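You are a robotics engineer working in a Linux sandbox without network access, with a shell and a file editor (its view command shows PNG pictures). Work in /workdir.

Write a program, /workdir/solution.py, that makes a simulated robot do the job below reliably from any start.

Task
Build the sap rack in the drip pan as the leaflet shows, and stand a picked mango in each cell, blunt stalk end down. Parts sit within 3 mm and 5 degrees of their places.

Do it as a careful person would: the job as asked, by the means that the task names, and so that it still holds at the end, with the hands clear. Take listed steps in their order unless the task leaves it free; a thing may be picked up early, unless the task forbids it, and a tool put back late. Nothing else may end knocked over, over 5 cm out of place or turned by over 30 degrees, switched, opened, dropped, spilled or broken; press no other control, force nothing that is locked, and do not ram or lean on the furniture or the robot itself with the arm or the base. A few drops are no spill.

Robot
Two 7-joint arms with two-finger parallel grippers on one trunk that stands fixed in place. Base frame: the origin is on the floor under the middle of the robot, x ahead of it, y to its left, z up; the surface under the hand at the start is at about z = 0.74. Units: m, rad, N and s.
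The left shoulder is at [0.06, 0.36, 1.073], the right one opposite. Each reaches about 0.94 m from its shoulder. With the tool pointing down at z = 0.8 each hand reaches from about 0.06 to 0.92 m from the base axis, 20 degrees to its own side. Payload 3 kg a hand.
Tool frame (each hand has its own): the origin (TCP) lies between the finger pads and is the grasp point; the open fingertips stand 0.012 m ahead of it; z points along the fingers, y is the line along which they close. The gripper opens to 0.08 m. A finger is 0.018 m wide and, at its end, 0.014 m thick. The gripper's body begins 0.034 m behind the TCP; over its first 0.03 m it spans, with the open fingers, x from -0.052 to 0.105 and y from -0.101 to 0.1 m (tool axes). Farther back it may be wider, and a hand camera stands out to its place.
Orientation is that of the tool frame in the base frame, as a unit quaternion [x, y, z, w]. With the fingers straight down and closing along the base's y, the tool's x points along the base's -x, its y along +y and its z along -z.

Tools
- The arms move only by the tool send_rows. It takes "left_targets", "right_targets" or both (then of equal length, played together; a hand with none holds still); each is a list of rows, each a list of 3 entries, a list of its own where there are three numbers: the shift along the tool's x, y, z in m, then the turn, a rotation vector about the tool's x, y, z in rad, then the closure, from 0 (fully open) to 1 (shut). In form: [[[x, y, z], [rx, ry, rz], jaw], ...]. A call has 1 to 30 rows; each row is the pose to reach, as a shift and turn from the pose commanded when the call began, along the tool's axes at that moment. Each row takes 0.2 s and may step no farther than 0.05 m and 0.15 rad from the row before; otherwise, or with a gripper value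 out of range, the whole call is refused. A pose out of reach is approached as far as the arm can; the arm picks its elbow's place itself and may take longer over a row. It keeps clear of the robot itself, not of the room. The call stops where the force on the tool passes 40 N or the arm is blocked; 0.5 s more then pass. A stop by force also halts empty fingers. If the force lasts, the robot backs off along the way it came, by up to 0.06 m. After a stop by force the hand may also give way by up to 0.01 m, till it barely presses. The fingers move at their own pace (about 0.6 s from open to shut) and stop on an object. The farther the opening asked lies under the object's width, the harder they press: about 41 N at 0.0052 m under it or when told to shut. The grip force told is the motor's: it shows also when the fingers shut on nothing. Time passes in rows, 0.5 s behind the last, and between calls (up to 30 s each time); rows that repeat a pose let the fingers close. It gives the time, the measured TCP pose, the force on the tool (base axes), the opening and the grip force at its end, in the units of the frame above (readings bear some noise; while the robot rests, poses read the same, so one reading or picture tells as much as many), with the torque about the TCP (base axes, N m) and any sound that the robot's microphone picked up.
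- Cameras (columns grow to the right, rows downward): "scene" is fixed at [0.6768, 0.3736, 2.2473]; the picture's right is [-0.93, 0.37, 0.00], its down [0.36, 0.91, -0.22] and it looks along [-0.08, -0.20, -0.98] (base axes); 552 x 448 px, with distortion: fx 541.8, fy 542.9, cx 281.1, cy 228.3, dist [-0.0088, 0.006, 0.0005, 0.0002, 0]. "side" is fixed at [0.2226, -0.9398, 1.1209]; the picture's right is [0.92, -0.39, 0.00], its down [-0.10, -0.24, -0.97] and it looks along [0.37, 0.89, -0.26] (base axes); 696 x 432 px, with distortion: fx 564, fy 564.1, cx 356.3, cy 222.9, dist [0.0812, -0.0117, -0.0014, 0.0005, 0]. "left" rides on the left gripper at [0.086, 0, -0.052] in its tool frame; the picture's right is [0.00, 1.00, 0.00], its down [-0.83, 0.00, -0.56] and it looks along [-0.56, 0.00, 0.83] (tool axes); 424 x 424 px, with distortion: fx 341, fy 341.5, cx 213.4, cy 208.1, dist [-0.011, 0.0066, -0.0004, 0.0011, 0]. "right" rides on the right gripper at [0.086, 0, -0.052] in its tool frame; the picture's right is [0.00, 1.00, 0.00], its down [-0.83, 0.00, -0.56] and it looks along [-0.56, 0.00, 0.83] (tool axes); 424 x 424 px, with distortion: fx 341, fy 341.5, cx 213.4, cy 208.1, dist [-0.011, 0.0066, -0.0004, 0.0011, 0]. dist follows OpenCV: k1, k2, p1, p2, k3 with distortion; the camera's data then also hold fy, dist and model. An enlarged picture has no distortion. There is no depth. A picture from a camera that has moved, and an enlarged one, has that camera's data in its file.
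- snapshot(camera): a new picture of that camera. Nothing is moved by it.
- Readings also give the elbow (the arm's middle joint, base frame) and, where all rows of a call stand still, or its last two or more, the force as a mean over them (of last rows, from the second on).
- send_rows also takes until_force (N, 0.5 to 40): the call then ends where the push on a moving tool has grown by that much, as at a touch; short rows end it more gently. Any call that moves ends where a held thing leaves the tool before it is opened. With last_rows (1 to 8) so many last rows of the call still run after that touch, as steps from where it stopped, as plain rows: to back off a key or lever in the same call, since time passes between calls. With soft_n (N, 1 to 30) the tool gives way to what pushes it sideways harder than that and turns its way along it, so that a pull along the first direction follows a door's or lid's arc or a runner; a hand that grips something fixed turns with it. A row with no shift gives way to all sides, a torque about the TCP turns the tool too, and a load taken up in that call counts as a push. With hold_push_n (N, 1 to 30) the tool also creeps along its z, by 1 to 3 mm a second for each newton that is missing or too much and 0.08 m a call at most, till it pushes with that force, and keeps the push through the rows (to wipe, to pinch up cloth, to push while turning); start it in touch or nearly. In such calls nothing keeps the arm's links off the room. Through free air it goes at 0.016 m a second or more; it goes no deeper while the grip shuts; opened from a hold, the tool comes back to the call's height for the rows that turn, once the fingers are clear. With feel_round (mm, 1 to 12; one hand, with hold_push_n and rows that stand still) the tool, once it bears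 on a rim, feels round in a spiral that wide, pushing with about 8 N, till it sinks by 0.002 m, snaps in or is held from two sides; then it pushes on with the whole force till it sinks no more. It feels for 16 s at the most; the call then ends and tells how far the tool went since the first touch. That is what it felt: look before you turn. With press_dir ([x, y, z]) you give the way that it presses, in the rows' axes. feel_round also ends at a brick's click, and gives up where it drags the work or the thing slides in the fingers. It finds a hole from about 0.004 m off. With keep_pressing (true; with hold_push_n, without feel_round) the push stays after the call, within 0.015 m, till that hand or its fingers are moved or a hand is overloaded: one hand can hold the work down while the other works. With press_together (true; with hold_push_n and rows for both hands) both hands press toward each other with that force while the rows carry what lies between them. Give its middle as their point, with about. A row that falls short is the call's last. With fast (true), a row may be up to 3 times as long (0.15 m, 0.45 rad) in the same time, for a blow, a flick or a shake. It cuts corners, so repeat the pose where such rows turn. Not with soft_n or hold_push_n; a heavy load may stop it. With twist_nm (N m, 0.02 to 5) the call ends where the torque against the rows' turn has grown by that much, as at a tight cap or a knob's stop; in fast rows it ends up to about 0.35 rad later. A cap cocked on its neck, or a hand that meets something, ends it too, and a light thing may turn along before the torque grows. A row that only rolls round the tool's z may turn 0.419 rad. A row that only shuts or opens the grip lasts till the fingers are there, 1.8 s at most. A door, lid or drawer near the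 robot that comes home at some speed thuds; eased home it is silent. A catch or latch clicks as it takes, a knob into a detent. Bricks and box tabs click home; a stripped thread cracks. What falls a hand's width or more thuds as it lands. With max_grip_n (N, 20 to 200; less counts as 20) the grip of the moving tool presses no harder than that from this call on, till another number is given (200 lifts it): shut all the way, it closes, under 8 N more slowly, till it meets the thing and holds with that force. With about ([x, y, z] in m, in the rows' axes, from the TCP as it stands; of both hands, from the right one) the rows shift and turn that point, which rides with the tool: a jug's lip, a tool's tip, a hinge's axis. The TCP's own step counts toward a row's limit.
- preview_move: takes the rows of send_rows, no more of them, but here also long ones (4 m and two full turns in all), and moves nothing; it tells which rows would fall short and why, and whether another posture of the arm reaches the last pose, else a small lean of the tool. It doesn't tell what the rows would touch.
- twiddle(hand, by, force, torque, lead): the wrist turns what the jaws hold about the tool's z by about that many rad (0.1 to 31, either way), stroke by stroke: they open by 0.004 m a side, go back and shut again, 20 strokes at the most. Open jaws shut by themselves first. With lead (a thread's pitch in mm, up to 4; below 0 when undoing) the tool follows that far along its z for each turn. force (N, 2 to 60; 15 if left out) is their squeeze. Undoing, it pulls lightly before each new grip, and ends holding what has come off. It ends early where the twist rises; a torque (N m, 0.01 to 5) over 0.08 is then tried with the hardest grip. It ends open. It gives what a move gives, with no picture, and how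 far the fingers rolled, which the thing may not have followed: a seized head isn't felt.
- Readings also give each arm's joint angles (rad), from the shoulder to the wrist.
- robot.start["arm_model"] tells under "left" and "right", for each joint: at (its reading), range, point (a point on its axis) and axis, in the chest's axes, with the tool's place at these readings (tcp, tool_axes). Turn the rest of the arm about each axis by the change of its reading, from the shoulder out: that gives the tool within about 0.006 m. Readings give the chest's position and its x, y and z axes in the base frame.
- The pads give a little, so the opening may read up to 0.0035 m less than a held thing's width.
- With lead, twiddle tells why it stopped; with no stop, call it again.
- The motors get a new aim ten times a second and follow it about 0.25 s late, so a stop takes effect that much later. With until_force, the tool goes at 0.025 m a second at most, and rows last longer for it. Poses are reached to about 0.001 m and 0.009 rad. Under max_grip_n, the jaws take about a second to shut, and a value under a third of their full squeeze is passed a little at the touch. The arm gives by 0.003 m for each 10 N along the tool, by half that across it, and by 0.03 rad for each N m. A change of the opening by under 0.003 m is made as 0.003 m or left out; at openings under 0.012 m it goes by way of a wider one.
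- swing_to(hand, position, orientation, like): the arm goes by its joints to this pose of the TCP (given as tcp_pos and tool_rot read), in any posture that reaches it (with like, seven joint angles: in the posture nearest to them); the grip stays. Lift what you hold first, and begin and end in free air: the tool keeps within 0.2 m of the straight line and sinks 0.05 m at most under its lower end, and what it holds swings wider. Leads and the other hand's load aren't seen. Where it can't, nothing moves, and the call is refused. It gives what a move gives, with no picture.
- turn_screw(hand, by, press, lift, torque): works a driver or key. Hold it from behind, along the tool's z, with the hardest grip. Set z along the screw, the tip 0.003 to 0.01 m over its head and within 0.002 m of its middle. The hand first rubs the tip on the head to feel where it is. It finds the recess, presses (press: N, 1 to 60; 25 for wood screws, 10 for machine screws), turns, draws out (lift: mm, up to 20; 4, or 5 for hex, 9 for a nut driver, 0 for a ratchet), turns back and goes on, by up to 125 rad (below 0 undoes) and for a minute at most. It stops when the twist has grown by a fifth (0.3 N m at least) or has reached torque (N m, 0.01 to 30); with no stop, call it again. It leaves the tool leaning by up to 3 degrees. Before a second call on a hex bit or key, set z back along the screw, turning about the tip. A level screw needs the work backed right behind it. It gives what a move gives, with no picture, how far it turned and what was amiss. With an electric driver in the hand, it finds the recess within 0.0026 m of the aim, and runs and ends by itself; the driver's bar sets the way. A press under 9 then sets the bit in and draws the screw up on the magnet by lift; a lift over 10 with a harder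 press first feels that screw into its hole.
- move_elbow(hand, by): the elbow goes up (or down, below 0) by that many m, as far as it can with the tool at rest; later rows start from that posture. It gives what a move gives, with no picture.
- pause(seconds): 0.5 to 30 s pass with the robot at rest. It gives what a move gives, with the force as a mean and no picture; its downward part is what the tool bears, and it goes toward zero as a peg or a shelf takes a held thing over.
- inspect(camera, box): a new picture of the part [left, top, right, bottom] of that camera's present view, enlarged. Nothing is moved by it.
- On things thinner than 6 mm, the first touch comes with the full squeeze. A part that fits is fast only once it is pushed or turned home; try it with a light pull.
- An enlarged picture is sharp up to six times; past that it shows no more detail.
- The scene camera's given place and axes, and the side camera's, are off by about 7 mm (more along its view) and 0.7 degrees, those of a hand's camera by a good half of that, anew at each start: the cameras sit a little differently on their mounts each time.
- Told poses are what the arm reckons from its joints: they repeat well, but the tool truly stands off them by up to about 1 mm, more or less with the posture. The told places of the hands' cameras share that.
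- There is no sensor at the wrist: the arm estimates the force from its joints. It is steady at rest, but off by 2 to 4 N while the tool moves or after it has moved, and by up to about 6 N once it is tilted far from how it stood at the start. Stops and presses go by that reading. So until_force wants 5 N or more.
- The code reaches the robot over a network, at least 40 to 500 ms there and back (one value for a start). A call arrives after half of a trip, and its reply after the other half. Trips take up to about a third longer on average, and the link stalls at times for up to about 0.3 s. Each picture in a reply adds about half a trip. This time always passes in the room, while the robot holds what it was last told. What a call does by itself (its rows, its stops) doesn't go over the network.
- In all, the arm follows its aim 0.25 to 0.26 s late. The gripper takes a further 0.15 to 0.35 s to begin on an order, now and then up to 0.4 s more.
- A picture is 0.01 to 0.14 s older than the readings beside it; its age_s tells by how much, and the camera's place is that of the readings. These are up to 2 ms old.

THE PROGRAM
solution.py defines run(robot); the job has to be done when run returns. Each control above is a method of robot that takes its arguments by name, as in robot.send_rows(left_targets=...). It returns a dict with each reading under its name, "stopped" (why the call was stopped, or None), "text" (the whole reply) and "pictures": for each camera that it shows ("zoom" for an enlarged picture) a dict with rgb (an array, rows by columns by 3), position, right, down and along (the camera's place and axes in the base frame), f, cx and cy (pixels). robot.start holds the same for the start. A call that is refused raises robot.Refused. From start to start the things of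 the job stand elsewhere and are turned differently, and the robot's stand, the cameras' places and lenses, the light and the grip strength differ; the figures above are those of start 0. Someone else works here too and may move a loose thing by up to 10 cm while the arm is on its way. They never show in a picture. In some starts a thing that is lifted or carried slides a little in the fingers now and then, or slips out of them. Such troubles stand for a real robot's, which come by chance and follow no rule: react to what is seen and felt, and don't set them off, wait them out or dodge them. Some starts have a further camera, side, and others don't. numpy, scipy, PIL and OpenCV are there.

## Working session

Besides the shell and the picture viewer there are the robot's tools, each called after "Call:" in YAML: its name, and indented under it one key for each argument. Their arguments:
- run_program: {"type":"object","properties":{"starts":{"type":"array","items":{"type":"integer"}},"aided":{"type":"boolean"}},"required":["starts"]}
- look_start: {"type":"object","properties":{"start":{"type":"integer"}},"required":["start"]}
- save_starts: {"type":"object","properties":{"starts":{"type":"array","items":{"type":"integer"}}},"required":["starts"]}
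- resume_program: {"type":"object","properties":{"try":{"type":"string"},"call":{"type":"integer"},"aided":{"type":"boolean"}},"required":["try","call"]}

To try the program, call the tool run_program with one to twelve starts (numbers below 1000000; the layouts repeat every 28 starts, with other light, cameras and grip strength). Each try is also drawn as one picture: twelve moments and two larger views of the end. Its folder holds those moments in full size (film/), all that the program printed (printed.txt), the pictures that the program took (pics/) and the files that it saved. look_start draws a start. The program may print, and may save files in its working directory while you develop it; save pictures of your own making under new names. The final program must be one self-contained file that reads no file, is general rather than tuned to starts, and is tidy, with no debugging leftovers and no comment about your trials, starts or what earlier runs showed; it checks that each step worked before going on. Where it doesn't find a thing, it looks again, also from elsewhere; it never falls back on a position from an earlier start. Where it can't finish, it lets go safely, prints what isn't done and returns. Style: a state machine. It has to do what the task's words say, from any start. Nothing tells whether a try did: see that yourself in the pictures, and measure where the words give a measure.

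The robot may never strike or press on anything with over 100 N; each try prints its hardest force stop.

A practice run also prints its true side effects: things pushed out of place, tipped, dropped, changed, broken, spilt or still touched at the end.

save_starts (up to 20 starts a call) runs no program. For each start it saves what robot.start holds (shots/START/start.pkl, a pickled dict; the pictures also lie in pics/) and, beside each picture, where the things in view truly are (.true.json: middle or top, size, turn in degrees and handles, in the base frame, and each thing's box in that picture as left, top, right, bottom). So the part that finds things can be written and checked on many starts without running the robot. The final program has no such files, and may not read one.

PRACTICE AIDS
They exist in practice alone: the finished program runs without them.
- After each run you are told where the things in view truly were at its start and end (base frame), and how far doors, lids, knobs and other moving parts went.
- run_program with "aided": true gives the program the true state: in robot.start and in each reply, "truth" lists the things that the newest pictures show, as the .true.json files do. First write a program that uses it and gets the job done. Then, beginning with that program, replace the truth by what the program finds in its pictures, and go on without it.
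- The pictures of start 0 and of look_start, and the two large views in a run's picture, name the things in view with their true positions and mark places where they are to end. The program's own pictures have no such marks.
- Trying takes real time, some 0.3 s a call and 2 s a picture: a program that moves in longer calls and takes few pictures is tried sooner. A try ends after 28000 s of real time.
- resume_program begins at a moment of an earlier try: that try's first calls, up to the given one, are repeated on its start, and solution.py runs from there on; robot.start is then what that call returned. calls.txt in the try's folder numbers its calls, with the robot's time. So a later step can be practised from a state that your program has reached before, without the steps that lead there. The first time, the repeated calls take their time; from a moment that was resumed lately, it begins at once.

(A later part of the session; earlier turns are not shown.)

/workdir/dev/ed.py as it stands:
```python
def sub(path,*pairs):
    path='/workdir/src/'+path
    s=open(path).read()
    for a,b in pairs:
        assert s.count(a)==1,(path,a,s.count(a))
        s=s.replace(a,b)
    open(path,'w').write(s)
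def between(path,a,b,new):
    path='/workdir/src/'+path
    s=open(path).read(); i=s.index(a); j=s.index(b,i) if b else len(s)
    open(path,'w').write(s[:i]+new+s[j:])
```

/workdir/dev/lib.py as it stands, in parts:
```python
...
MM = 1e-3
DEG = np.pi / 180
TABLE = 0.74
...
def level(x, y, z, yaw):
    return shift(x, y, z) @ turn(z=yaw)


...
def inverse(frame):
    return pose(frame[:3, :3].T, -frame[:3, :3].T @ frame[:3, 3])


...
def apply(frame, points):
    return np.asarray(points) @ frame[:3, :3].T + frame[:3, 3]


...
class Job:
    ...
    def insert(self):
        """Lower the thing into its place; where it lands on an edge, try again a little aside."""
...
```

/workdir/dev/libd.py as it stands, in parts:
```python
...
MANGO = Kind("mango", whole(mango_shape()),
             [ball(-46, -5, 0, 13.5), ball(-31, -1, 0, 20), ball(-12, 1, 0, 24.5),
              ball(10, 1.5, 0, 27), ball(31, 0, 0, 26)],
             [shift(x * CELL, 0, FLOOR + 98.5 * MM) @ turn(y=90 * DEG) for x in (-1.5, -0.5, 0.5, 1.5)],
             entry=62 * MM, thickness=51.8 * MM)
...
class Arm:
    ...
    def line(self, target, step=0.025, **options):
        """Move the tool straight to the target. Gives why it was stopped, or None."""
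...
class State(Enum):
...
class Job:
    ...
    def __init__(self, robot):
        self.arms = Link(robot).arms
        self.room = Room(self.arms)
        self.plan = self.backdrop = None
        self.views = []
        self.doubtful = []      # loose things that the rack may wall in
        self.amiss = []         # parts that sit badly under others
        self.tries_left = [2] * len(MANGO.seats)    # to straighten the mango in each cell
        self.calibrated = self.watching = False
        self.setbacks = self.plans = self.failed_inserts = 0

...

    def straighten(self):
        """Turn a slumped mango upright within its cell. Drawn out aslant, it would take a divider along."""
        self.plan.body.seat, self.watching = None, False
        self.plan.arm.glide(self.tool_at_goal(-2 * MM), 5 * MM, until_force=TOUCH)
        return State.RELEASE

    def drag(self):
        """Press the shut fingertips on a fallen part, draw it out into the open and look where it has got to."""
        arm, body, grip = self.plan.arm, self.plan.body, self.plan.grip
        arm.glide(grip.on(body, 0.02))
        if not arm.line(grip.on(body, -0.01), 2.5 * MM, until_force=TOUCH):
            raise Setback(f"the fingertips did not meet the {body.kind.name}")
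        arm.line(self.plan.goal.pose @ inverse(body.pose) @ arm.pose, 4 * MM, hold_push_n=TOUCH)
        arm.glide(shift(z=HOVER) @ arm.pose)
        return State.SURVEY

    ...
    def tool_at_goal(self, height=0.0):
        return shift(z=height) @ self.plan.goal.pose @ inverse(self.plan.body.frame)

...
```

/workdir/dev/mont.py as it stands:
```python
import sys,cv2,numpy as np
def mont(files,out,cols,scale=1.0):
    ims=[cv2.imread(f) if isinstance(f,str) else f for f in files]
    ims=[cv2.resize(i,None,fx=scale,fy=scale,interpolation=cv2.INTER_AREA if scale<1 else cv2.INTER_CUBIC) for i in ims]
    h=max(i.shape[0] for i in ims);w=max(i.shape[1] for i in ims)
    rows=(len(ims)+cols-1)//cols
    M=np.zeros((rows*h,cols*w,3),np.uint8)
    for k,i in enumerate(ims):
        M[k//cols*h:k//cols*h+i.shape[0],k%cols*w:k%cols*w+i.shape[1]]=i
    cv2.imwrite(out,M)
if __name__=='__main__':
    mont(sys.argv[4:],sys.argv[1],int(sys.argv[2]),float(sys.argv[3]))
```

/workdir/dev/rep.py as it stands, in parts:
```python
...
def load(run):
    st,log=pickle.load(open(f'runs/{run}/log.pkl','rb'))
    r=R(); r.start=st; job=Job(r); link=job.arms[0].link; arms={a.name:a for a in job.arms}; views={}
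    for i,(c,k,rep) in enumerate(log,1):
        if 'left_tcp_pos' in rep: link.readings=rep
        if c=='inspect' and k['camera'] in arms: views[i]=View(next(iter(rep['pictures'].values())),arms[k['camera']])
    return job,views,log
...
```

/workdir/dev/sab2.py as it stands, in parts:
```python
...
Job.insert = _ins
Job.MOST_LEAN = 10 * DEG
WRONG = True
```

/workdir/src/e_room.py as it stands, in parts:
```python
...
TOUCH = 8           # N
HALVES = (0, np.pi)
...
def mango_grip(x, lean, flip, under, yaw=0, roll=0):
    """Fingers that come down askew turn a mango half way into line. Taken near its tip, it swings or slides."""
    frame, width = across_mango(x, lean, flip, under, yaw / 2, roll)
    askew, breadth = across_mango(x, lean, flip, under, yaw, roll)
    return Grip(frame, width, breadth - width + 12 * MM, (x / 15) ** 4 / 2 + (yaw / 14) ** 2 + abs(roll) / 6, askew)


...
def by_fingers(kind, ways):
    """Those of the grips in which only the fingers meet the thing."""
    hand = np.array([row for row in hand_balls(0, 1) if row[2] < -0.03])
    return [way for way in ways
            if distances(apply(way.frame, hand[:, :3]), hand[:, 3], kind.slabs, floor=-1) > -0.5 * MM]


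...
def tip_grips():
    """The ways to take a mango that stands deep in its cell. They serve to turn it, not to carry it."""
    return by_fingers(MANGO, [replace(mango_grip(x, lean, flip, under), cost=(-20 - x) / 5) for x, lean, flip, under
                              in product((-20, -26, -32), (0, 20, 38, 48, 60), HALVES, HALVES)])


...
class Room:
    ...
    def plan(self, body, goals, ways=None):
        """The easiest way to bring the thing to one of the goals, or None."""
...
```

Call:
run_program:
  starts: [168,170,172,175,179,183]
  aided: true

```text
start 168: the program ran to its end; ended at 1109 s after 746 calls; force stops 0; side effects: none; picture: runs/051_start168/film.png
truly, at the start (base frame, m): drip pan middle [0.527, 0.002, 0.753], turned 78.0 degrees; end plate middle [0.5, -0.352, 0.795], turned 35.0 degrees; end plate middle [0.524, -0.386, 0.795], turned 35.0 degrees; cell divider middle [0.428, -0.249, 0.766], turned 35.0 degrees; cell divider middle [0.452, -0.283, 0.766], turned 35.0 degrees; cell divider middle [0.476, -0.318, 0.766], turned 35.0 degrees; bearer rod middle [0.566, 0.362, 0.761], turned -88.0 degrees; side rail middle [0.65, 0.365, 0.766], turned -88.0 degrees; bearer rod middle [0.608, 0.364, 0.761], turned -88.0 degrees; side rail middle [0.692, 0.367, 0.766], turned -88.0 degrees; picked mango middle [0.695, -0.232, 0.763], turned 1.0 degrees; picked mango middle [0.677, -0.324, 0.763], turned -5.0 degrees; picked mango middle [0.732, -0.422, 0.763], turned 17.0 degrees; picked mango middle [0.688, 0.05, 0.763], turned -91.0 degrees; plate stand middle [0.476, -0.318, 0.75], turned -55.0 degrees; rail rest middle [0.629, 0.364, 0.751], turned -88.0 degrees
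truly, at the end (base frame, m): drip pan middle [0.527, 0.002, 0.753], turned 78.0 degrees; end plate middle [0.499, -0.133, 0.792], turned -12.0 degrees; end plate middle [0.556, 0.137, 0.792], turned 168.0 degrees; cell divider middle [0.527, 0.002, 0.821], turned 168.0 degrees; cell divider middle [0.542, 0.07, 0.821], turned 168.0 degrees; cell divider middle [0.513, -0.065, 0.821], turned 168.0 degrees; bearer rod middle [0.544, -0.002, 0.784], turned -102.0 degrees; side rail middle [0.562, -0.005, 0.821], turned -102.0 degrees; bearer rod middle [0.51, 0.005, 0.784], turned -102.0 degrees; side rail middle [0.493, 0.01, 0.821], turned -102.0 degrees; picked mango middle [0.511, -0.099, 0.841], turned 146.0 degrees; picked mango middle [0.523, -0.029, 0.84], turned -60.0 degrees; picked mango middle [0.554, 0.105, 0.841], turned -147.0 degrees; picked mango middle [0.53, 0.038, 0.841], turned -40.0 degrees
insert: test drop
insert: test drop
insert: test drop
The rack is built and the mangoes stand in it.

start 170: the program ran to its end; ended at 1648 s after 856 calls; force stops 0; side effects: none; picture: runs/051_start170/film.png
truly, at the start (base frame, m): drip pan middle [0.496, 0.1, 0.753], turned -13.0 degrees; end plate middle [0.457, -0.175, 0.795], turned -5.0 degrees; end plate middle [0.453, -0.217, 0.795], turned -5.0 degrees; cell divider middle [0.469, -0.05, 0.766], turned -5.0 degrees; cell divider middle [0.465, -0.091, 0.766], turned -5.0 degrees; cell divider middle [0.461, -0.133, 0.766], turned -5.0 degrees; bearer rod middle [0.596, 0.447, 0.761], turned -105.0 degrees; side rail middle [0.678, 0.425, 0.766], turned -105.0 degrees; bearer rod middle [0.637, 0.436, 0.761], turned -105.0 degrees; side rail middle [0.718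, 0.414, 0.766], turned -105.0 degrees; picked mango middle [0.622, -0.168, 0.763], turned -9.0 degrees; picked mango middle [0.785, -0.269, 0.763], turned 12.0 degrees; picked mango middle [0.558, -0.324, 0.763], turned 10.0 degrees; picked mango middle [0.74, 0.088, 0.763], turned -86.0 degrees; rail rest middle [0.657, 0.43, 0.751], turned -105.0 degrees; plate stand middle [0.461, -0.133, 0.75], turned -95.0 degrees
truly, at the end (base frame, m): drip pan middle [0.496, 0.099, 0.753], turned -13.0 degrees; end plate middle [0.63, 0.068, 0.792], turned 77.0 degrees; end plate middle [0.362, 0.131, 0.792], turned 77.0 degrees; cell divider middle [0.563, 0.083, 0.822], turned -104.0 degrees; cell divider middle [0.494, 0.1, 0.837], turned 74.0 degrees; cell divider middle [0.429, 0.115, 0.822], turned 77.0 degrees; bearer rod middle [0.5, 0.117, 0.784], turned -13.0 degrees; side rail middle [0.504, 0.133, 0.822], turned -13.0 degrees; bearer rod middle [0.492, 0.082, 0.784], turned -13.0 degrees; side rail middle [0.488, 0.066, 0.822], turned -13.0 degrees; picked mango middle [0.622, -0.168, 0.763], turned -9.0 degrees; picked mango middle [0.399, 0.122, 0.838], turned 149.0 degrees; picked mango middle [0.558, -0.324, 0.763], turned 10.0 degrees; picked mango middle [0.522, 0.093, 0.837], turned -18.0 degrees
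carry: a thing has slipped out of the fingers
insert: test drop
insert: test drop
approach: the mango is not where it was
straighten: the left hand did not get to its goal: stopped in row 2 (left hand): the force on the tool changed by as much as was asked; the commanded pose now lies on the row's line, as far along as the tool got
carry: the mango has slipped out of the fingers
choose: there is no way to bring the next cell divider to the rack
choose: there is no way to bring the next cell divider to the rack
choose: there is no way to bring the next cell divider to the rack
choose: there is no way to bring the next cell divider to the rack
choose: there is no way to bring the next cell divider to the rack
choose: there is no way to bring the next cell divider to the rack
choose: there is no way to bring the next cell divider to the rack
Not seen in place: cell divider, mango, mango.

start 172: the program ran to its end; ended at 1063 s after 661 calls; force stops 0; side effects: none; picture: runs/051_start172/film.png
truly, at the start (base frame, m): drip pan middle [0.422, -0.014, 0.753], turned 146.0 degrees; end plate middle [0.459, -0.385, 0.795], turned -28.0 degrees; end plate middle [0.439, -0.422, 0.795], turned -28.0 degrees; cell divider middle [0.519, -0.275, 0.766], turned -28.0 degrees; cell divider middle [0.499, -0.312, 0.766], turned -28.0 degrees; cell divider middle [0.479, -0.349, 0.766], turned -28.0 degrees; bearer rod middle [0.444, 0.32, 0.761], turned -62.0 degrees; side rail middle [0.518, 0.36, 0.766], turned -62.0 degrees; bearer rod middle [0.481, 0.34, 0.761], turned -62.0 degrees; side rail middle [0.555, 0.38, 0.766], turned -62.0 degrees; picked mango middle [0.712, -0.219, 0.763], turned -8.0 degrees; picked mango middle [0.683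, -0.317, 0.763], turned -15.0 degrees; picked mango middle [0.667, -0.435, 0.763], turned 11.0 degrees; picked mango middle [0.7, -0.098, 0.763], turned -81.0 degrees; plate stand middle [0.479, -0.349, 0.75], turned -118.0 degrees; rail rest middle [0.5, 0.35, 0.751], turned -62.0 degrees
truly, at the end (base frame, m): drip pan middle [0.422, -0.014, 0.753], turned 146.0 degrees; end plate middle [0.537, -0.091, 0.792], turned 56.0 degrees; end plate middle [0.307, 0.063, 0.792], turned 56.0 degrees; cell divider middle [0.365, 0.025, 0.821], turned 56.0 degrees; cell divider middle [0.48, -0.052, 0.821], turned 56.0 degrees; cell divider middle [0.422, -0.013, 0.821], turned 56.0 degrees; bearer rod middle [0.433, 0.0, 0.784], turned -34.0 degrees; side rail middle [0.403, -0.042, 0.821], turned -34.0 degrees; bearer rod middle [0.414, -0.029, 0.784], turned -34.0 degrees; side rail middle [0.441, 0.015, 0.821], turned -34.0 degrees; picked mango middle [0.511, -0.07, 0.841], turned 59.0 degrees; picked mango middle [0.332, 0.046, 0.838], turned -15.0 degrees; picked mango middle [0.396, 0.01, 0.841], turned -104.0 degrees; picked mango middle [0.449, -0.03, 0.837], turned -44.0 degrees
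insert: test drop
insert: test drop
insert: test drop
The rack is built and the mangoes stand in it.

start 175: the program ran to its end; ended at 1300 s after 811 calls; force stops 0; side effects: none; picture: runs/051_start175/film.png
truly, at the start (base frame, m): drip pan middle [0.468, 0.022, 0.753], turned -153.0 degrees; end plate middle [0.468, -0.321, 0.795], turned -28.0 degrees; end plate middle [0.449, -0.358, 0.795], turned -28.0 degrees; cell divider middle [0.528, -0.211, 0.766], turned -28.0 degrees; cell divider middle [0.508, -0.248, 0.766], turned -28.0 degrees; cell divider middle [0.488, -0.284, 0.766], turned -28.0 degrees; bearer rod middle [0.445, 0.321, 0.761], turned -82.0 degrees; side rail middle [0.529, 0.333, 0.766], turned -82.0 degrees; bearer rod middle [0.487, 0.327, 0.761], turned -82.0 degrees; side rail middle [0.571, 0.339, 0.766], turned -82.0 degrees; picked mango middle [0.73, -0.141, 0.763], turned 20.0 degrees; picked mango middle [0.783, -0.28, 0.763], turned -4.0 degrees; picked mango middle [0.721, -0.377, 0.763], turned -13.0 degrees; picked mango middle [0.717, 0.092, 0.763], turned -72.0 degrees; plate stand middle [0.488, -0.284, 0.75], turned -118.0 degrees; rail rest middle [0.508, 0.33, 0.751], turned -82.0 degrees
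truly, at the end (base frame, m): drip pan middle [0.468, 0.022, 0.753], turned -153.0 degrees; end plate middle [0.345, -0.04, 0.792], turned 117.0 degrees; end plate middle [0.592, 0.084, 0.792], turned 117.0 degrees; cell divider middle [0.469, 0.022, 0.822], turned -63.0 degrees; cell divider middle [0.407, -0.009, 0.822], turned -63.0 degrees; cell divider middle [0.53, 0.053, 0.821], turned 117.0 degrees; bearer rod middle [0.476, 0.005, 0.784], turned -153.0 degrees; side rail middle [0.453, 0.053, 0.821], turned -153.0 degrees; bearer rod middle [0.46, 0.037, 0.784], turned -153.0 degrees; side rail middle [0.485, -0.009, 0.821], turned -153.0 degrees; picked mango middle [0.442, 0.01, 0.839], turned -109.0 degrees; picked mango middle [0.496, 0.034, 0.837], turned 43.0 degrees; picked mango middle [0.384, -0.03, 0.835], turned 167.0 degrees; picked mango middle [0.56, 0.071, 0.841], turned 117.0 degrees
carry: a thing has slipped out of the fingers
insert: test drop
insert: test drop
insert: test drop
The rack is built and the mangoes stand in it.

start 179: the program ran to its end; ended at 1244 s after 680 calls; force stops 0; side effects: none; picture: runs/051_start179/film.png
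truly, at the start (base frame, m): drip pan middle [0.467, 0.12, 0.753], turned 162.0 degrees; end plate middle [0.479, -0.209, 0.795], turned 4.0 degrees; end plate middle [0.482, -0.251, 0.795], turned 4.0 degrees; cell divider middle [0.471, -0.083, 0.766], turned 4.0 degrees; cell divider middle [0.473, -0.125, 0.766], turned 4.0 degrees; cell divider middle [0.476, -0.167, 0.766], turned 4.0 degrees; bearer rod middle [0.542, 0.478, 0.761], turned -112.0 degrees; side rail middle [0.621, 0.446, 0.766], turned -112.0 degrees; bearer rod middle [0.581, 0.462, 0.761], turned -112.0 degrees; side rail middle [0.659, 0.43, 0.766], turned -112.0 degrees; picked mango middle [0.643, -0.076, 0.763], turned 3.0 degrees; picked mango middle [0.713, -0.182, 0.763], turned 26.0 degrees; picked mango middle [0.584, -0.357, 0.763], turned -13.0 degrees; picked mango middle [0.732, 0.159, 0.763], turned -108.0 degrees; plate stand middle [0.476, -0.167, 0.75], turned -86.0 degrees; rail rest middle [0.601, 0.454, 0.751], turned -112.0 degrees
truly, at the end (base frame, m): drip pan middle [0.467, 0.12, 0.753], turned 162.0 degrees; end plate middle [0.336, 0.163, 0.792], turned -108.0 degrees; end plate middle [0.599, 0.078, 0.792], turned 72.0 degrees; cell divider middle [0.533, 0.099, 0.821], turned 72.0 degrees; cell divider middle [0.401, 0.142, 0.821], turned 72.0 degrees; cell divider middle [0.467, 0.12, 0.821], turned 72.0 degrees; bearer rod middle [0.473, 0.137, 0.784], turned -18.0 degrees; side rail middle [0.456, 0.087, 0.821], turned -18.0 degrees; bearer rod middle [0.463, 0.103, 0.784], turned -18.0 degrees; side rail middle [0.477, 0.154, 0.821], turned -18.0 degrees; picked mango middle [0.433, 0.138, 0.839], turned -61.0 degrees; picked mango middle [0.569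, 0.092, 0.841], turned -70.0 degrees; picked mango middle [0.496, 0.112, 0.838], turned -9.0 degrees; picked mango middle [0.365, 0.159, 0.838], turned -54.0 degrees
insert: test drop
insert: test drop
insert: test drop
The rack is built and the mangoes stand in it.

start 183: the program ran to its end; ended at 937 s after 621 calls; force stops 0; side effects: none; picture: runs/051_start183/film.png
truly, at the start (base frame, m): drip pan middle [0.57, 0.044, 0.753], turned 156.0 degrees; end plate middle [0.617, -0.297, 0.795], turned 25.0 degrees; end plate middle [0.635, -0.335, 0.795], turned 25.0 degrees; cell divider middle [0.564, -0.183, 0.766], turned 25.0 degrees; cell divider middle [0.582, -0.221, 0.766], turned 25.0 degrees; cell divider middle [0.6, -0.259, 0.766], turned 25.0 degrees; bearer rod middle [0.705, 0.336, 0.761], turned -75.0 degrees; side rail middle [0.787, 0.359, 0.766], turned -75.0 degrees; bearer rod middle [0.746, 0.347, 0.761], turned -75.0 degrees; side rail middle [0.827, 0.37, 0.766], turned -75.0 degrees; picked mango middle [0.8, -0.192, 0.763], turned -29.0 degrees; picked mango middle [0.82, -0.305, 0.763], turned 0.0 degrees; picked mango middle [0.883, -0.413, 0.763], turned 25.0 degrees; picked mango middle [0.831, 0.019, 0.763], turned -80.0 degrees; plate stand middle [0.6, -0.259, 0.75], turned -65.0 degrees; rail rest middle [0.766, 0.353, 0.751], turned -75.0 degrees
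truly, at the end (base frame, m): drip pan middle [0.57, 0.044, 0.753], turned 156.0 degrees; end plate middle [0.444, 0.101, 0.792], turned 66.0 degrees; end plate middle [0.697, -0.011, 0.792], turned 66.0 degrees; cell divider middle [0.633, 0.017, 0.821], turned 66.0 degrees; cell divider middle [0.507, 0.073, 0.821], turned 66.0 degrees; cell divider middle [0.571, 0.045, 0.822], turned 66.0 degrees; bearer rod middle [0.564, 0.028, 0.784], turned -24.0 degrees; side rail middle [0.584, 0.077, 0.821], turned -24.0 degrees; bearer rod middle [0.578, 0.061, 0.784], turned -24.0 degrees; side rail middle [0.556, 0.013, 0.821], turned -24.0 degrees; picked mango middle [0.47, 0.084, 0.841], turned -24.0 degrees; picked mango middle [0.666, 0.001, 0.838], turned 121.0 degrees; picked mango middle [0.539, 0.066, 0.839], turned -93.0 degrees; picked mango middle [0.599, 0.037, 0.836], turned -38.0 degrees
insert: test drop
insert: test drop
insert: test drop
The rack is built and the mangoes stand in it.
```

```bash
cd /workdir; for s in 168 170 172 175 179 183; do echo "--- $s"; awk '/plan .* mango seat [0-9]/{f=1} f' runs/051_start$s/debug.txt | grep -E "plan |NOTE|SETBACK|mango in pan|stopped" | grep -v "test drop" | sed -E 's/ \[ ?-?[0-9. -]+\]$//; s/axis \[[^]]*\]//; s/plan (.)[a-z]* mango/P\1/' | cut -c1-75 | uniq -f1 | head -24 | tr '\n' ';'; echo; grep TRUTH runs/051_start$s/debug.txt | grep -o "mango [^;]*" | tr '\n' ';'; echo; done
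```

```text
--- 168
[434] Pr seat 3 cost 3.3 lean 38 x -15 camx 0.8 az -45;[463] NOTE SABOTAGE 3 0;[493] NOTE slumped 3 13 ;[493] Pl seat 3 cost 1.3 lean 48 x -20 camx -0.7 az -75;[514] mango in pan [103.36  -3.4  102.34]  lean 2;[514] Pr seat 2 cost 6.4 lean 26 x -19 camx 0.9 az -30;[541] Pr seat 2 cost 1.5 lean 32 x -20 camx 0.8 az -30;[554] NOTE SABOTAGE 2 -0.069;[587] NOTE slumped 1 13 ;[587] Pl seat 1 cost 2.6 lean 60 x -26 camx -0.5 az -45;[608] mango in pan [-33.15  -1.48  99.62]  lean 4;[608] Pr seat 0 cost 3.6 lean 5 x -19 camx -1.0 az -90;[634] Pr seat 0 cost 1.2 lean 10 x -21 camx -1.0 az -90;[645] NOTE SABOTAGE 0 0;[677] NOTE slumped 0 11 ;[677] Pl seat 0 cost 1.6 lean 48 x -20 camx -0.7 az -90;[698] mango in pan [-102.65   -3.84  102.  ]  lean 3;[698] Pl seat 2 cost 1.2 lean 48 x -15 camx 0.7 az 105;[738] mango in pan [ 36.07   4.15 102.1 ]  lean 6;
mango [-102   -5  101] y68 t91 h122;mango [-31  -3 100] y-138 t87 h121;mango [106  -5 101] y135 t87 h125;mango [ 36   5 101] y-118 t94 h125;
--- 170
[417] Pr seat 3 cost 4.4 lean 38 x -15 camx 0.8 az -45;[437] NOTE lost swing_to [418. 149. 979.] ;[437] SETBACK a thing has slipped out of the fingers;[457] Pr seat 3 cost 4.8 lean 38 x -15 camx 0.8 az 180;[467] Pr seat 3 cost 2.5 lean 50 x -27 camx 0.6 az 180;[478] NOTE SABOTAGE 3 0;[510] Pl seat 2 cost 3.4 lean 26 x -15 camx 0.9 az -45;[538] NOTE SABOTAGE 2 -0.069;[569] NOTE slumped 1 27 ;[569] Pl seat 1 cost 8.2 lean 38 x -32 camx -0.8 az -60;[573] SETBACK the mango is not where it was;[597] NOTE slumped 1 17 ;[597] Pl seat 1 cost 2.4 lean 48 x -20 camx -0.7 az 0;[613] stopped: stopped in row 4 (left hand): the force on the tool changed ;[614] stopped: stopped in row 3 (left hand): the force on the tool changed ;[615] stopped: stopped in row 2 (left hand): the force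 on the tool changed ;[615] SETBACK the left hand did not get to its goal: stopped in row 2 (left;[636] Pl seat 2 cost 0.3 lean 48 x -20 camx -0.7 az 150;[636] SETBACK the mango has slipped out of the fingers;[665] NOTE slumped 3 10 ;[665] Pl seat 3 cost 2.4 lean 20 x -20 camx -0.9 az 180;[686] mango in pan [99.84  0.47 96.93]  lean 2;[686] SETBACK there is no way to bring the next cell divider to the rack;
mango [ 183 -232   23] y4 t6 h62;mango [-100    1   98] y162 t91 h120;mango [ 156 -398   23] y23 t6 h62;mango [27  0 97] y-5 t93 h127;
--- 172
[391] Pr seat 3 cost 3.4 lean 26 x -15 camx 0.9 az -45;[418] NOTE SABOTAGE 3 0;[448] NOTE slumped 3 12 ;[448] Pl seat 3 cost 2.8 lean 60 x -26 camx 0.5 az -15;[470] mango in pan [105.44  -0.64  99.03]  lean 4;[470] Pl seat 2 cost 2.5 lean 48 x -15 camx 0.7 az -45;[499] NOTE SABOTAGE 2 -0.069;[531] NOTE slumped 1 17 ;[531] Pl seat 1 cost 3.8 lean 48 x -26 camx -0.7 az -15;[553] mango in pan [-34.53  -2.17  97.05]  lean 4;[553] Pr seat 2 cost 4.1 lean 48 x -15 camx 0.7 az -75;[580] NOTE SABOTAGE 2 0;[611] Pr seat 0 cost 5.0 lean 5 x -19 camx -1.0 az -90;[652] mango in pan [-104.87   -0.7   101.23]  lean 2;
mango [-105   -3  101] y-87 t90 h120;mango [108   1  98] y-161 t88 h123;mango [ 35  -5 101] y110 t90 h124;mango [-31  -2  97] y170 t89 h125;
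--- 175
[456] Pl seat 3 cost 2.5 lean 20 x -15 camx -0.9 az 90;[483] NOTE SABOTAGE 3 0;[515] NOTE slumped 3 15 ;[515] Pl seat 3 cost 3.0 lean 48 x -20 camx -0.7 az 90;[536] mango in pan [104.2    2.14 101.05]  lean 2;[536] Pr seat 2 cost 4.7 lean 10 x -19 camx 1.0 az -15;[566] NOTE SABOTAGE 2 -0.069;[599] Pr seat 0 cost 4.9 lean 5 x -19 camx -1.0 az -15;[628] NOTE SABOTAGE 0 0;[659] NOTE slumped 1 13 ;[659] Pr seat 1 cost 3.3 lean 38 x -20 camx -0.8 az -30;[681] mango in pan [-29.66  -0.2   98.79]  lean 10;[681] NOTE slumped 1 10 ;[681] Pl seat 1 cost 3.3 lean 60 x -26 camx 0.5 az -30;[703] mango in pan [-29.11   2.56 101.12]  lean 9;[703] NOTE slumped 0 19 no way;[703] Pr seat None cost 1.5 lean 0 x 0 camx -1.0 az 43;[726] Pr seat 2 cost 3.9 lean 48 x -15 camx 0.7 az 120;[768] mango in pan [ 32.43   4.31 100.08]  lean 8;[776] NOTE slumped 2 15 ;[776] Pr seat 2 cost 7.2 lean 60 x -32 camx 0.5 az 75;[801] mango in pan [30.5  -2.04 97.39]  lean 12;[801] NOTE slumped 2 12 no way;
mango [29 -1 99] y44 t83 h125;mango [-30   2  97] y-164 t83 h131;mango [98  8 95] y-40 t104 h135;mango [-104   -2  101] y-90 t90 h120;
--- 179
[392] Pl seat 3 cost 4.3 lean 5 x -19 camx -1.0 az 180;[403] stopped: stopped in row 9 (left hand): the force on the tool changed ;[420] NOTE SABOTAGE 3 0;[449] NOTE slumped 3 17 ;[449] Pl seat 3 cost 4.2 lean 48 x -26 camx -0.7 az 180;[455] NOTE slumped 3 18 ;[455] Pl seat 3 cost 5.1 lean 38 x -32 camx -0.8 az 180;[462] Pr seat 2 cost 4.1 lean 48 x -15 camx 0.7 az -45;[488] NOTE SABOTAGE 2 -0.069;[518] NOTE slumped 2 12 ;[518] Pl seat 2 cost 1.2 lean 48 x -20 camx -0.7 az -75;[525] Pr seat None cost 0.3 lean -20 x 0 camx -0.9 az 35;[548] Pl seat 1 cost 2.9 lean 26 x -19 camx 0.9 az -30;[576] NOTE SABOTAGE 1 0;[607] NOTE slumped 1 11 ;[607] Pl seat 1 cost 4.0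 lean 60 x -26 camx -0.5 az -15;[625] mango in pan [-31.59  -1.06  98.11]  lean 4;[625] Pr seat 0 cost 6.3 lean 38 x -19 camx 0.8 az -90;[669] mango in pan [-105.93   -4.59  100.79]  lean 1;
mango [38 -7 99] y137 t90 h123;mango [-106   -5  101] y128 t90 h119;mango [-30  -1  98] y-171 t89 h122;mango [109  -6  98] y144 t83 h129;
--- 183
[390] Pr seat 3 cost 5.8 lean 20 x -15 camx -0.9 az 105;[416] NOTE SABOTAGE 3 0;[446] Pr seat 2 cost 3.5 lean 48 x -15 camx 0.7 az -45;[475] NOTE SABOTAGE 2 -0.069;[506] Pl seat 1 cost 2.6 lean 48 x -15 camx 0.7 az -45;[534] NOTE SABOTAGE 1 0;[565] NOTE slumped 1 17 no way;[565] Pr seat 0 cost 5.2 lean 26 x -19 camx 0.9 az 180;[611] mango in pan [-105.05    0.5    96.45]  lean 4;
mango [108   4 101] y-180 t92 h119;mango [-105    0   98] y-35 t92 h122;mango [37 -7 99] y111 t92 h123;mango [-29  -5  96] y166 t88 h130;
```

```bash
cd /workdir; cat > dev/t15.py <<'EOF'
import sys; sys.path.insert(0,'/workdir/dev')
from rep import *
run='051_start170'
st,log=pickle.load(open(f'runs/{run}/log.pkl','rb'))
P=inverse(level(.496,.1,TABLE,-13*DEG)); last=None
for i,(c,k,r) in enumerate(log,1):
    if 520<i<690 and c=='inspect':
        o=[(t['name'][:4],(apply(P,t['centre'])/MM).round().astype(int).tolist(),t['tilt'],round((t['foot_top_z'][1]-t['foot_top_z'][0])/MM)) for t in r['truth'] if ('divider' in t['name'] or 'mango' in t['name']) and abs(apply(P,t['centre'])[:2]).max()<0.06]
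        if o and o!=last: print(i,o); last=o
sel=[569,573,597,603,636,665]
ins=[i for i,(c,k,r) in enumerate(log,1) if c=='inspect']
sel=[max(j for j in ins if j<=i) for i in sel]; print(sel)
mont([cv2.resize(np.ascontiguousarray(next(iter(log[i-1][2]['pictures'].values()))['rgb'][...,::-1]),(424,424)) for i in sel],'/tmp/m.png',3,1.1)
EOF
python3 dev/t15.py; awk '/^\[597\] plan/,/^\[618\]/' runs/051_start170/debug.txt | cut -c1-150 | head -30
```

```text
535 [('cell', [1, -1, 82], 0, 36), ('pick', [-35, 0, 232], 90, 121)]
546 [('cell', [0, 0, 82], 3, 36), ('pick', [30, 8, 97], 104, 133)]
620 [('cell', [1, 0, 97], 5, 44), ('pick', [29, -1, 98], 92, 125)]
684 [('cell', [-2, 0, 97], 5, 44), ('pick', [27, -1, 97], 93, 127)]
[569, 573, 597, 602, 636, 665]
[597] plan left mango seat 1 cost 2.4 lean 48 x -20 camx -0.7 az 0 [ 0.63  0.3   0.1   1.9  -0.62  1.44 -0.86]
[597] == approach cpu 204s real 824s
[598] left at [ 440.1   36.1 1041.9] F [2.8 0.6 0. ] w 0.0641 g 0.1
[602] fit545 drip pan share 0.63 moved [-0.19 -0.39  0.25 -0.01  0.02  0.02] at [495.86  99.77 739.97] 166.8
[602] fit546 mango share 0.57 moved [ 1.6   0.55  0.32 -1.9  -1.81  0.12] at [527.36 100.12 835.02] -58.0
[604] fit547 drip pan share 0.62 moved [-0.24  0.68  0.32 -0.01  0.05  0.07] at [495.93  99.05 740.28] 166.8
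[604] fit548 mango share 0.77 moved [ 1.54  0.82 -1.09  2.48  1.03  1.34] at [526.68  98.07 834.  ] -64.0
[604] == grasp cpu 205s real 832s
[608] left at [524.5 103.2 853.4] F [ 1.5 -0.6 -0.3] w 0.0641 g 0.0
[612] left at [523.  103.7 853.8] F [-1.3  0.8  0.8] w 0.0518 g 17.7
[612] == straighten cpu 205s real 842s
[613] stopped: stopped in row 4 (left hand): the force on the tool changed by as much as was asked; the commanded pose now li
[613] left at [524.   98.8 855.5] F [-1.8 -0.8 -1.1] w 0.0517 g 17.5
[614] stopped: stopped in row 3 (left hand): the force on the tool changed by as much as was asked; the commanded pose now li
[614] left at [524.9  96.5 856.5] F [-1.9  1.1 -2.8] w 0.0517 g 17.6
[615] stopped: stopped in row 2 (left hand): the force on the tool changed by as much as was asked; the commanded pose now li
[615] left at [525.8  94.8 858.8] F [-3.5  3.4  0.3] w 0.0518 g 17.6
[615] SETBACK the left hand did not get to its goal: stopped in row 2 (left hand): the force on the tool changed by as much as was asked; the commande
[615] == recover cpu 205s real 848s
[616] left at [526.   95.7 980.7] F [ 2.5 -0.9 -1.5] w 0.047 g 0.1
[616] == survey cpu 205s real 852s
[618] right at [ 299.8 -579.9 1179.9] F [ 2.  -0.1  1.1] w 0.0799 g 0.1
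```

View /tmp/m.png

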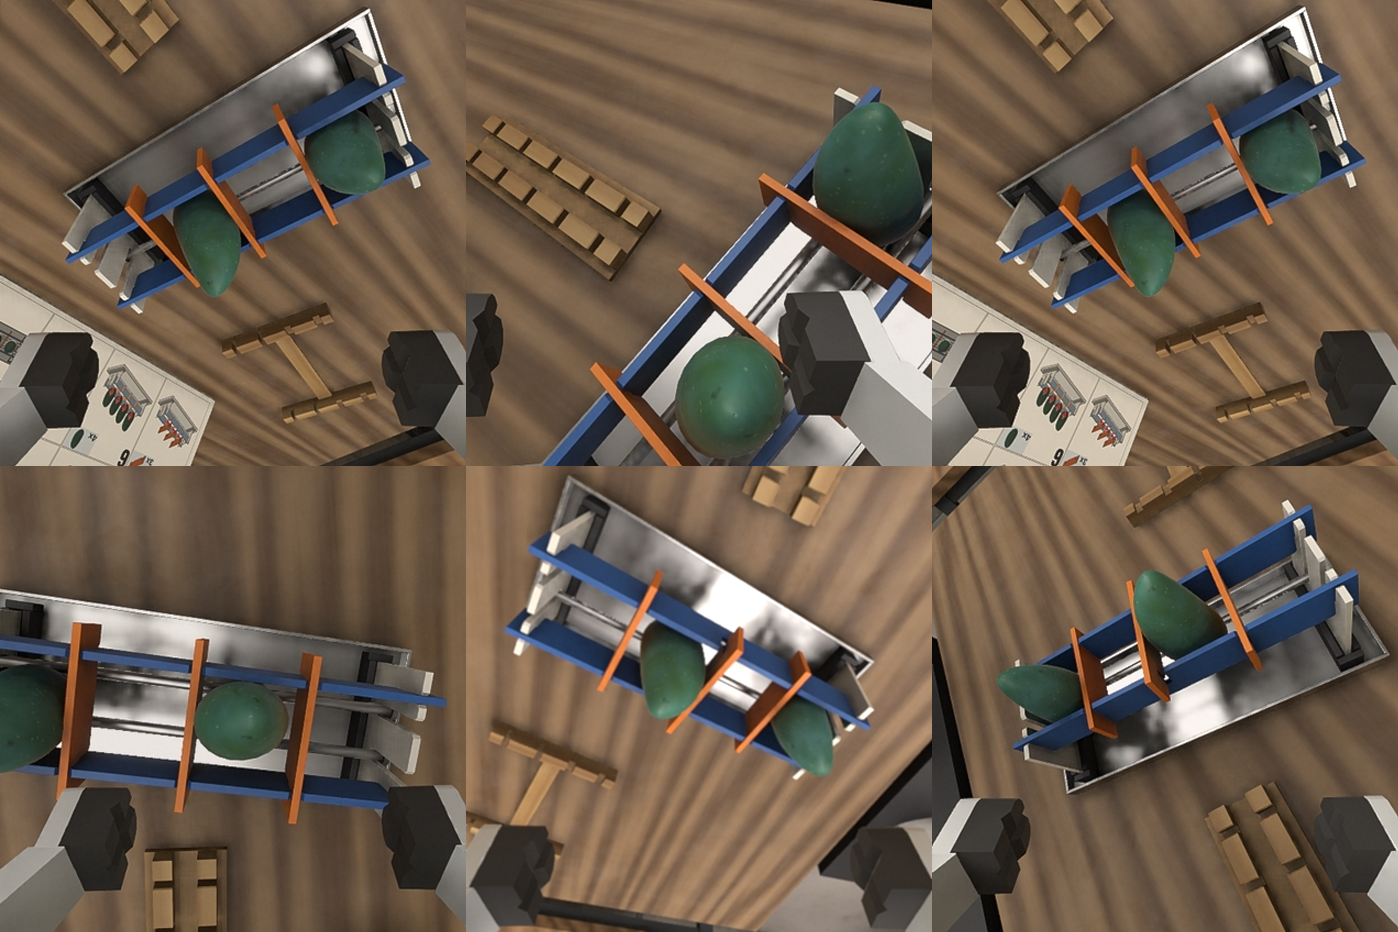

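```bash
cd /workdir/dev; python3 - <<'EOF'
from ed import *
between('f_job.py','    def straighten(self):','    def drag(self):',
'''    def straighten(self):
        """Turn a slumped mango upright as far as it goes easily. Drawn out aslant, it would take a divider along."""
        self.plan.body.seat, self.watching = None, False
        self.plan.arm.line(self.tool_at_goal(-2 * MM), 5 * MM, until_force=TOUCH)
        return State.RELEASE

''')
sub('f_job.py',("self.tries_left = [2] * len","self.tries_left = [3] * len"))
sub('e_room.py',
('''    return by_fingers(MANGO, [replace(mango_grip(x, lean, flip, under), cost=(-20 - x) / 5) for x, lean, flip, under
                              in product((-20, -26, -32), (0, 20, 38, 48, 60), HALVES, HALVES)])
''','''    return by_fingers(MANGO, [replace(mango_grip(x, lean, flip, under), cost=(-26 - x) / 5) for x, lean, flip, under
                              in product((-26, -32), (0, 20, 38, 48, 60), HALVES, HALVES)])
'''))
EOF
cd ..; ./build.sh debug; awk 'length>120' src/*.py; sed -i 's/Job.MOST_LEAN = 10/Job.MOST_LEAN = 11/' dev/sab2.py; cat dev/libd.py dev/sab2.py > solution.py
```

```text
(no output)
```

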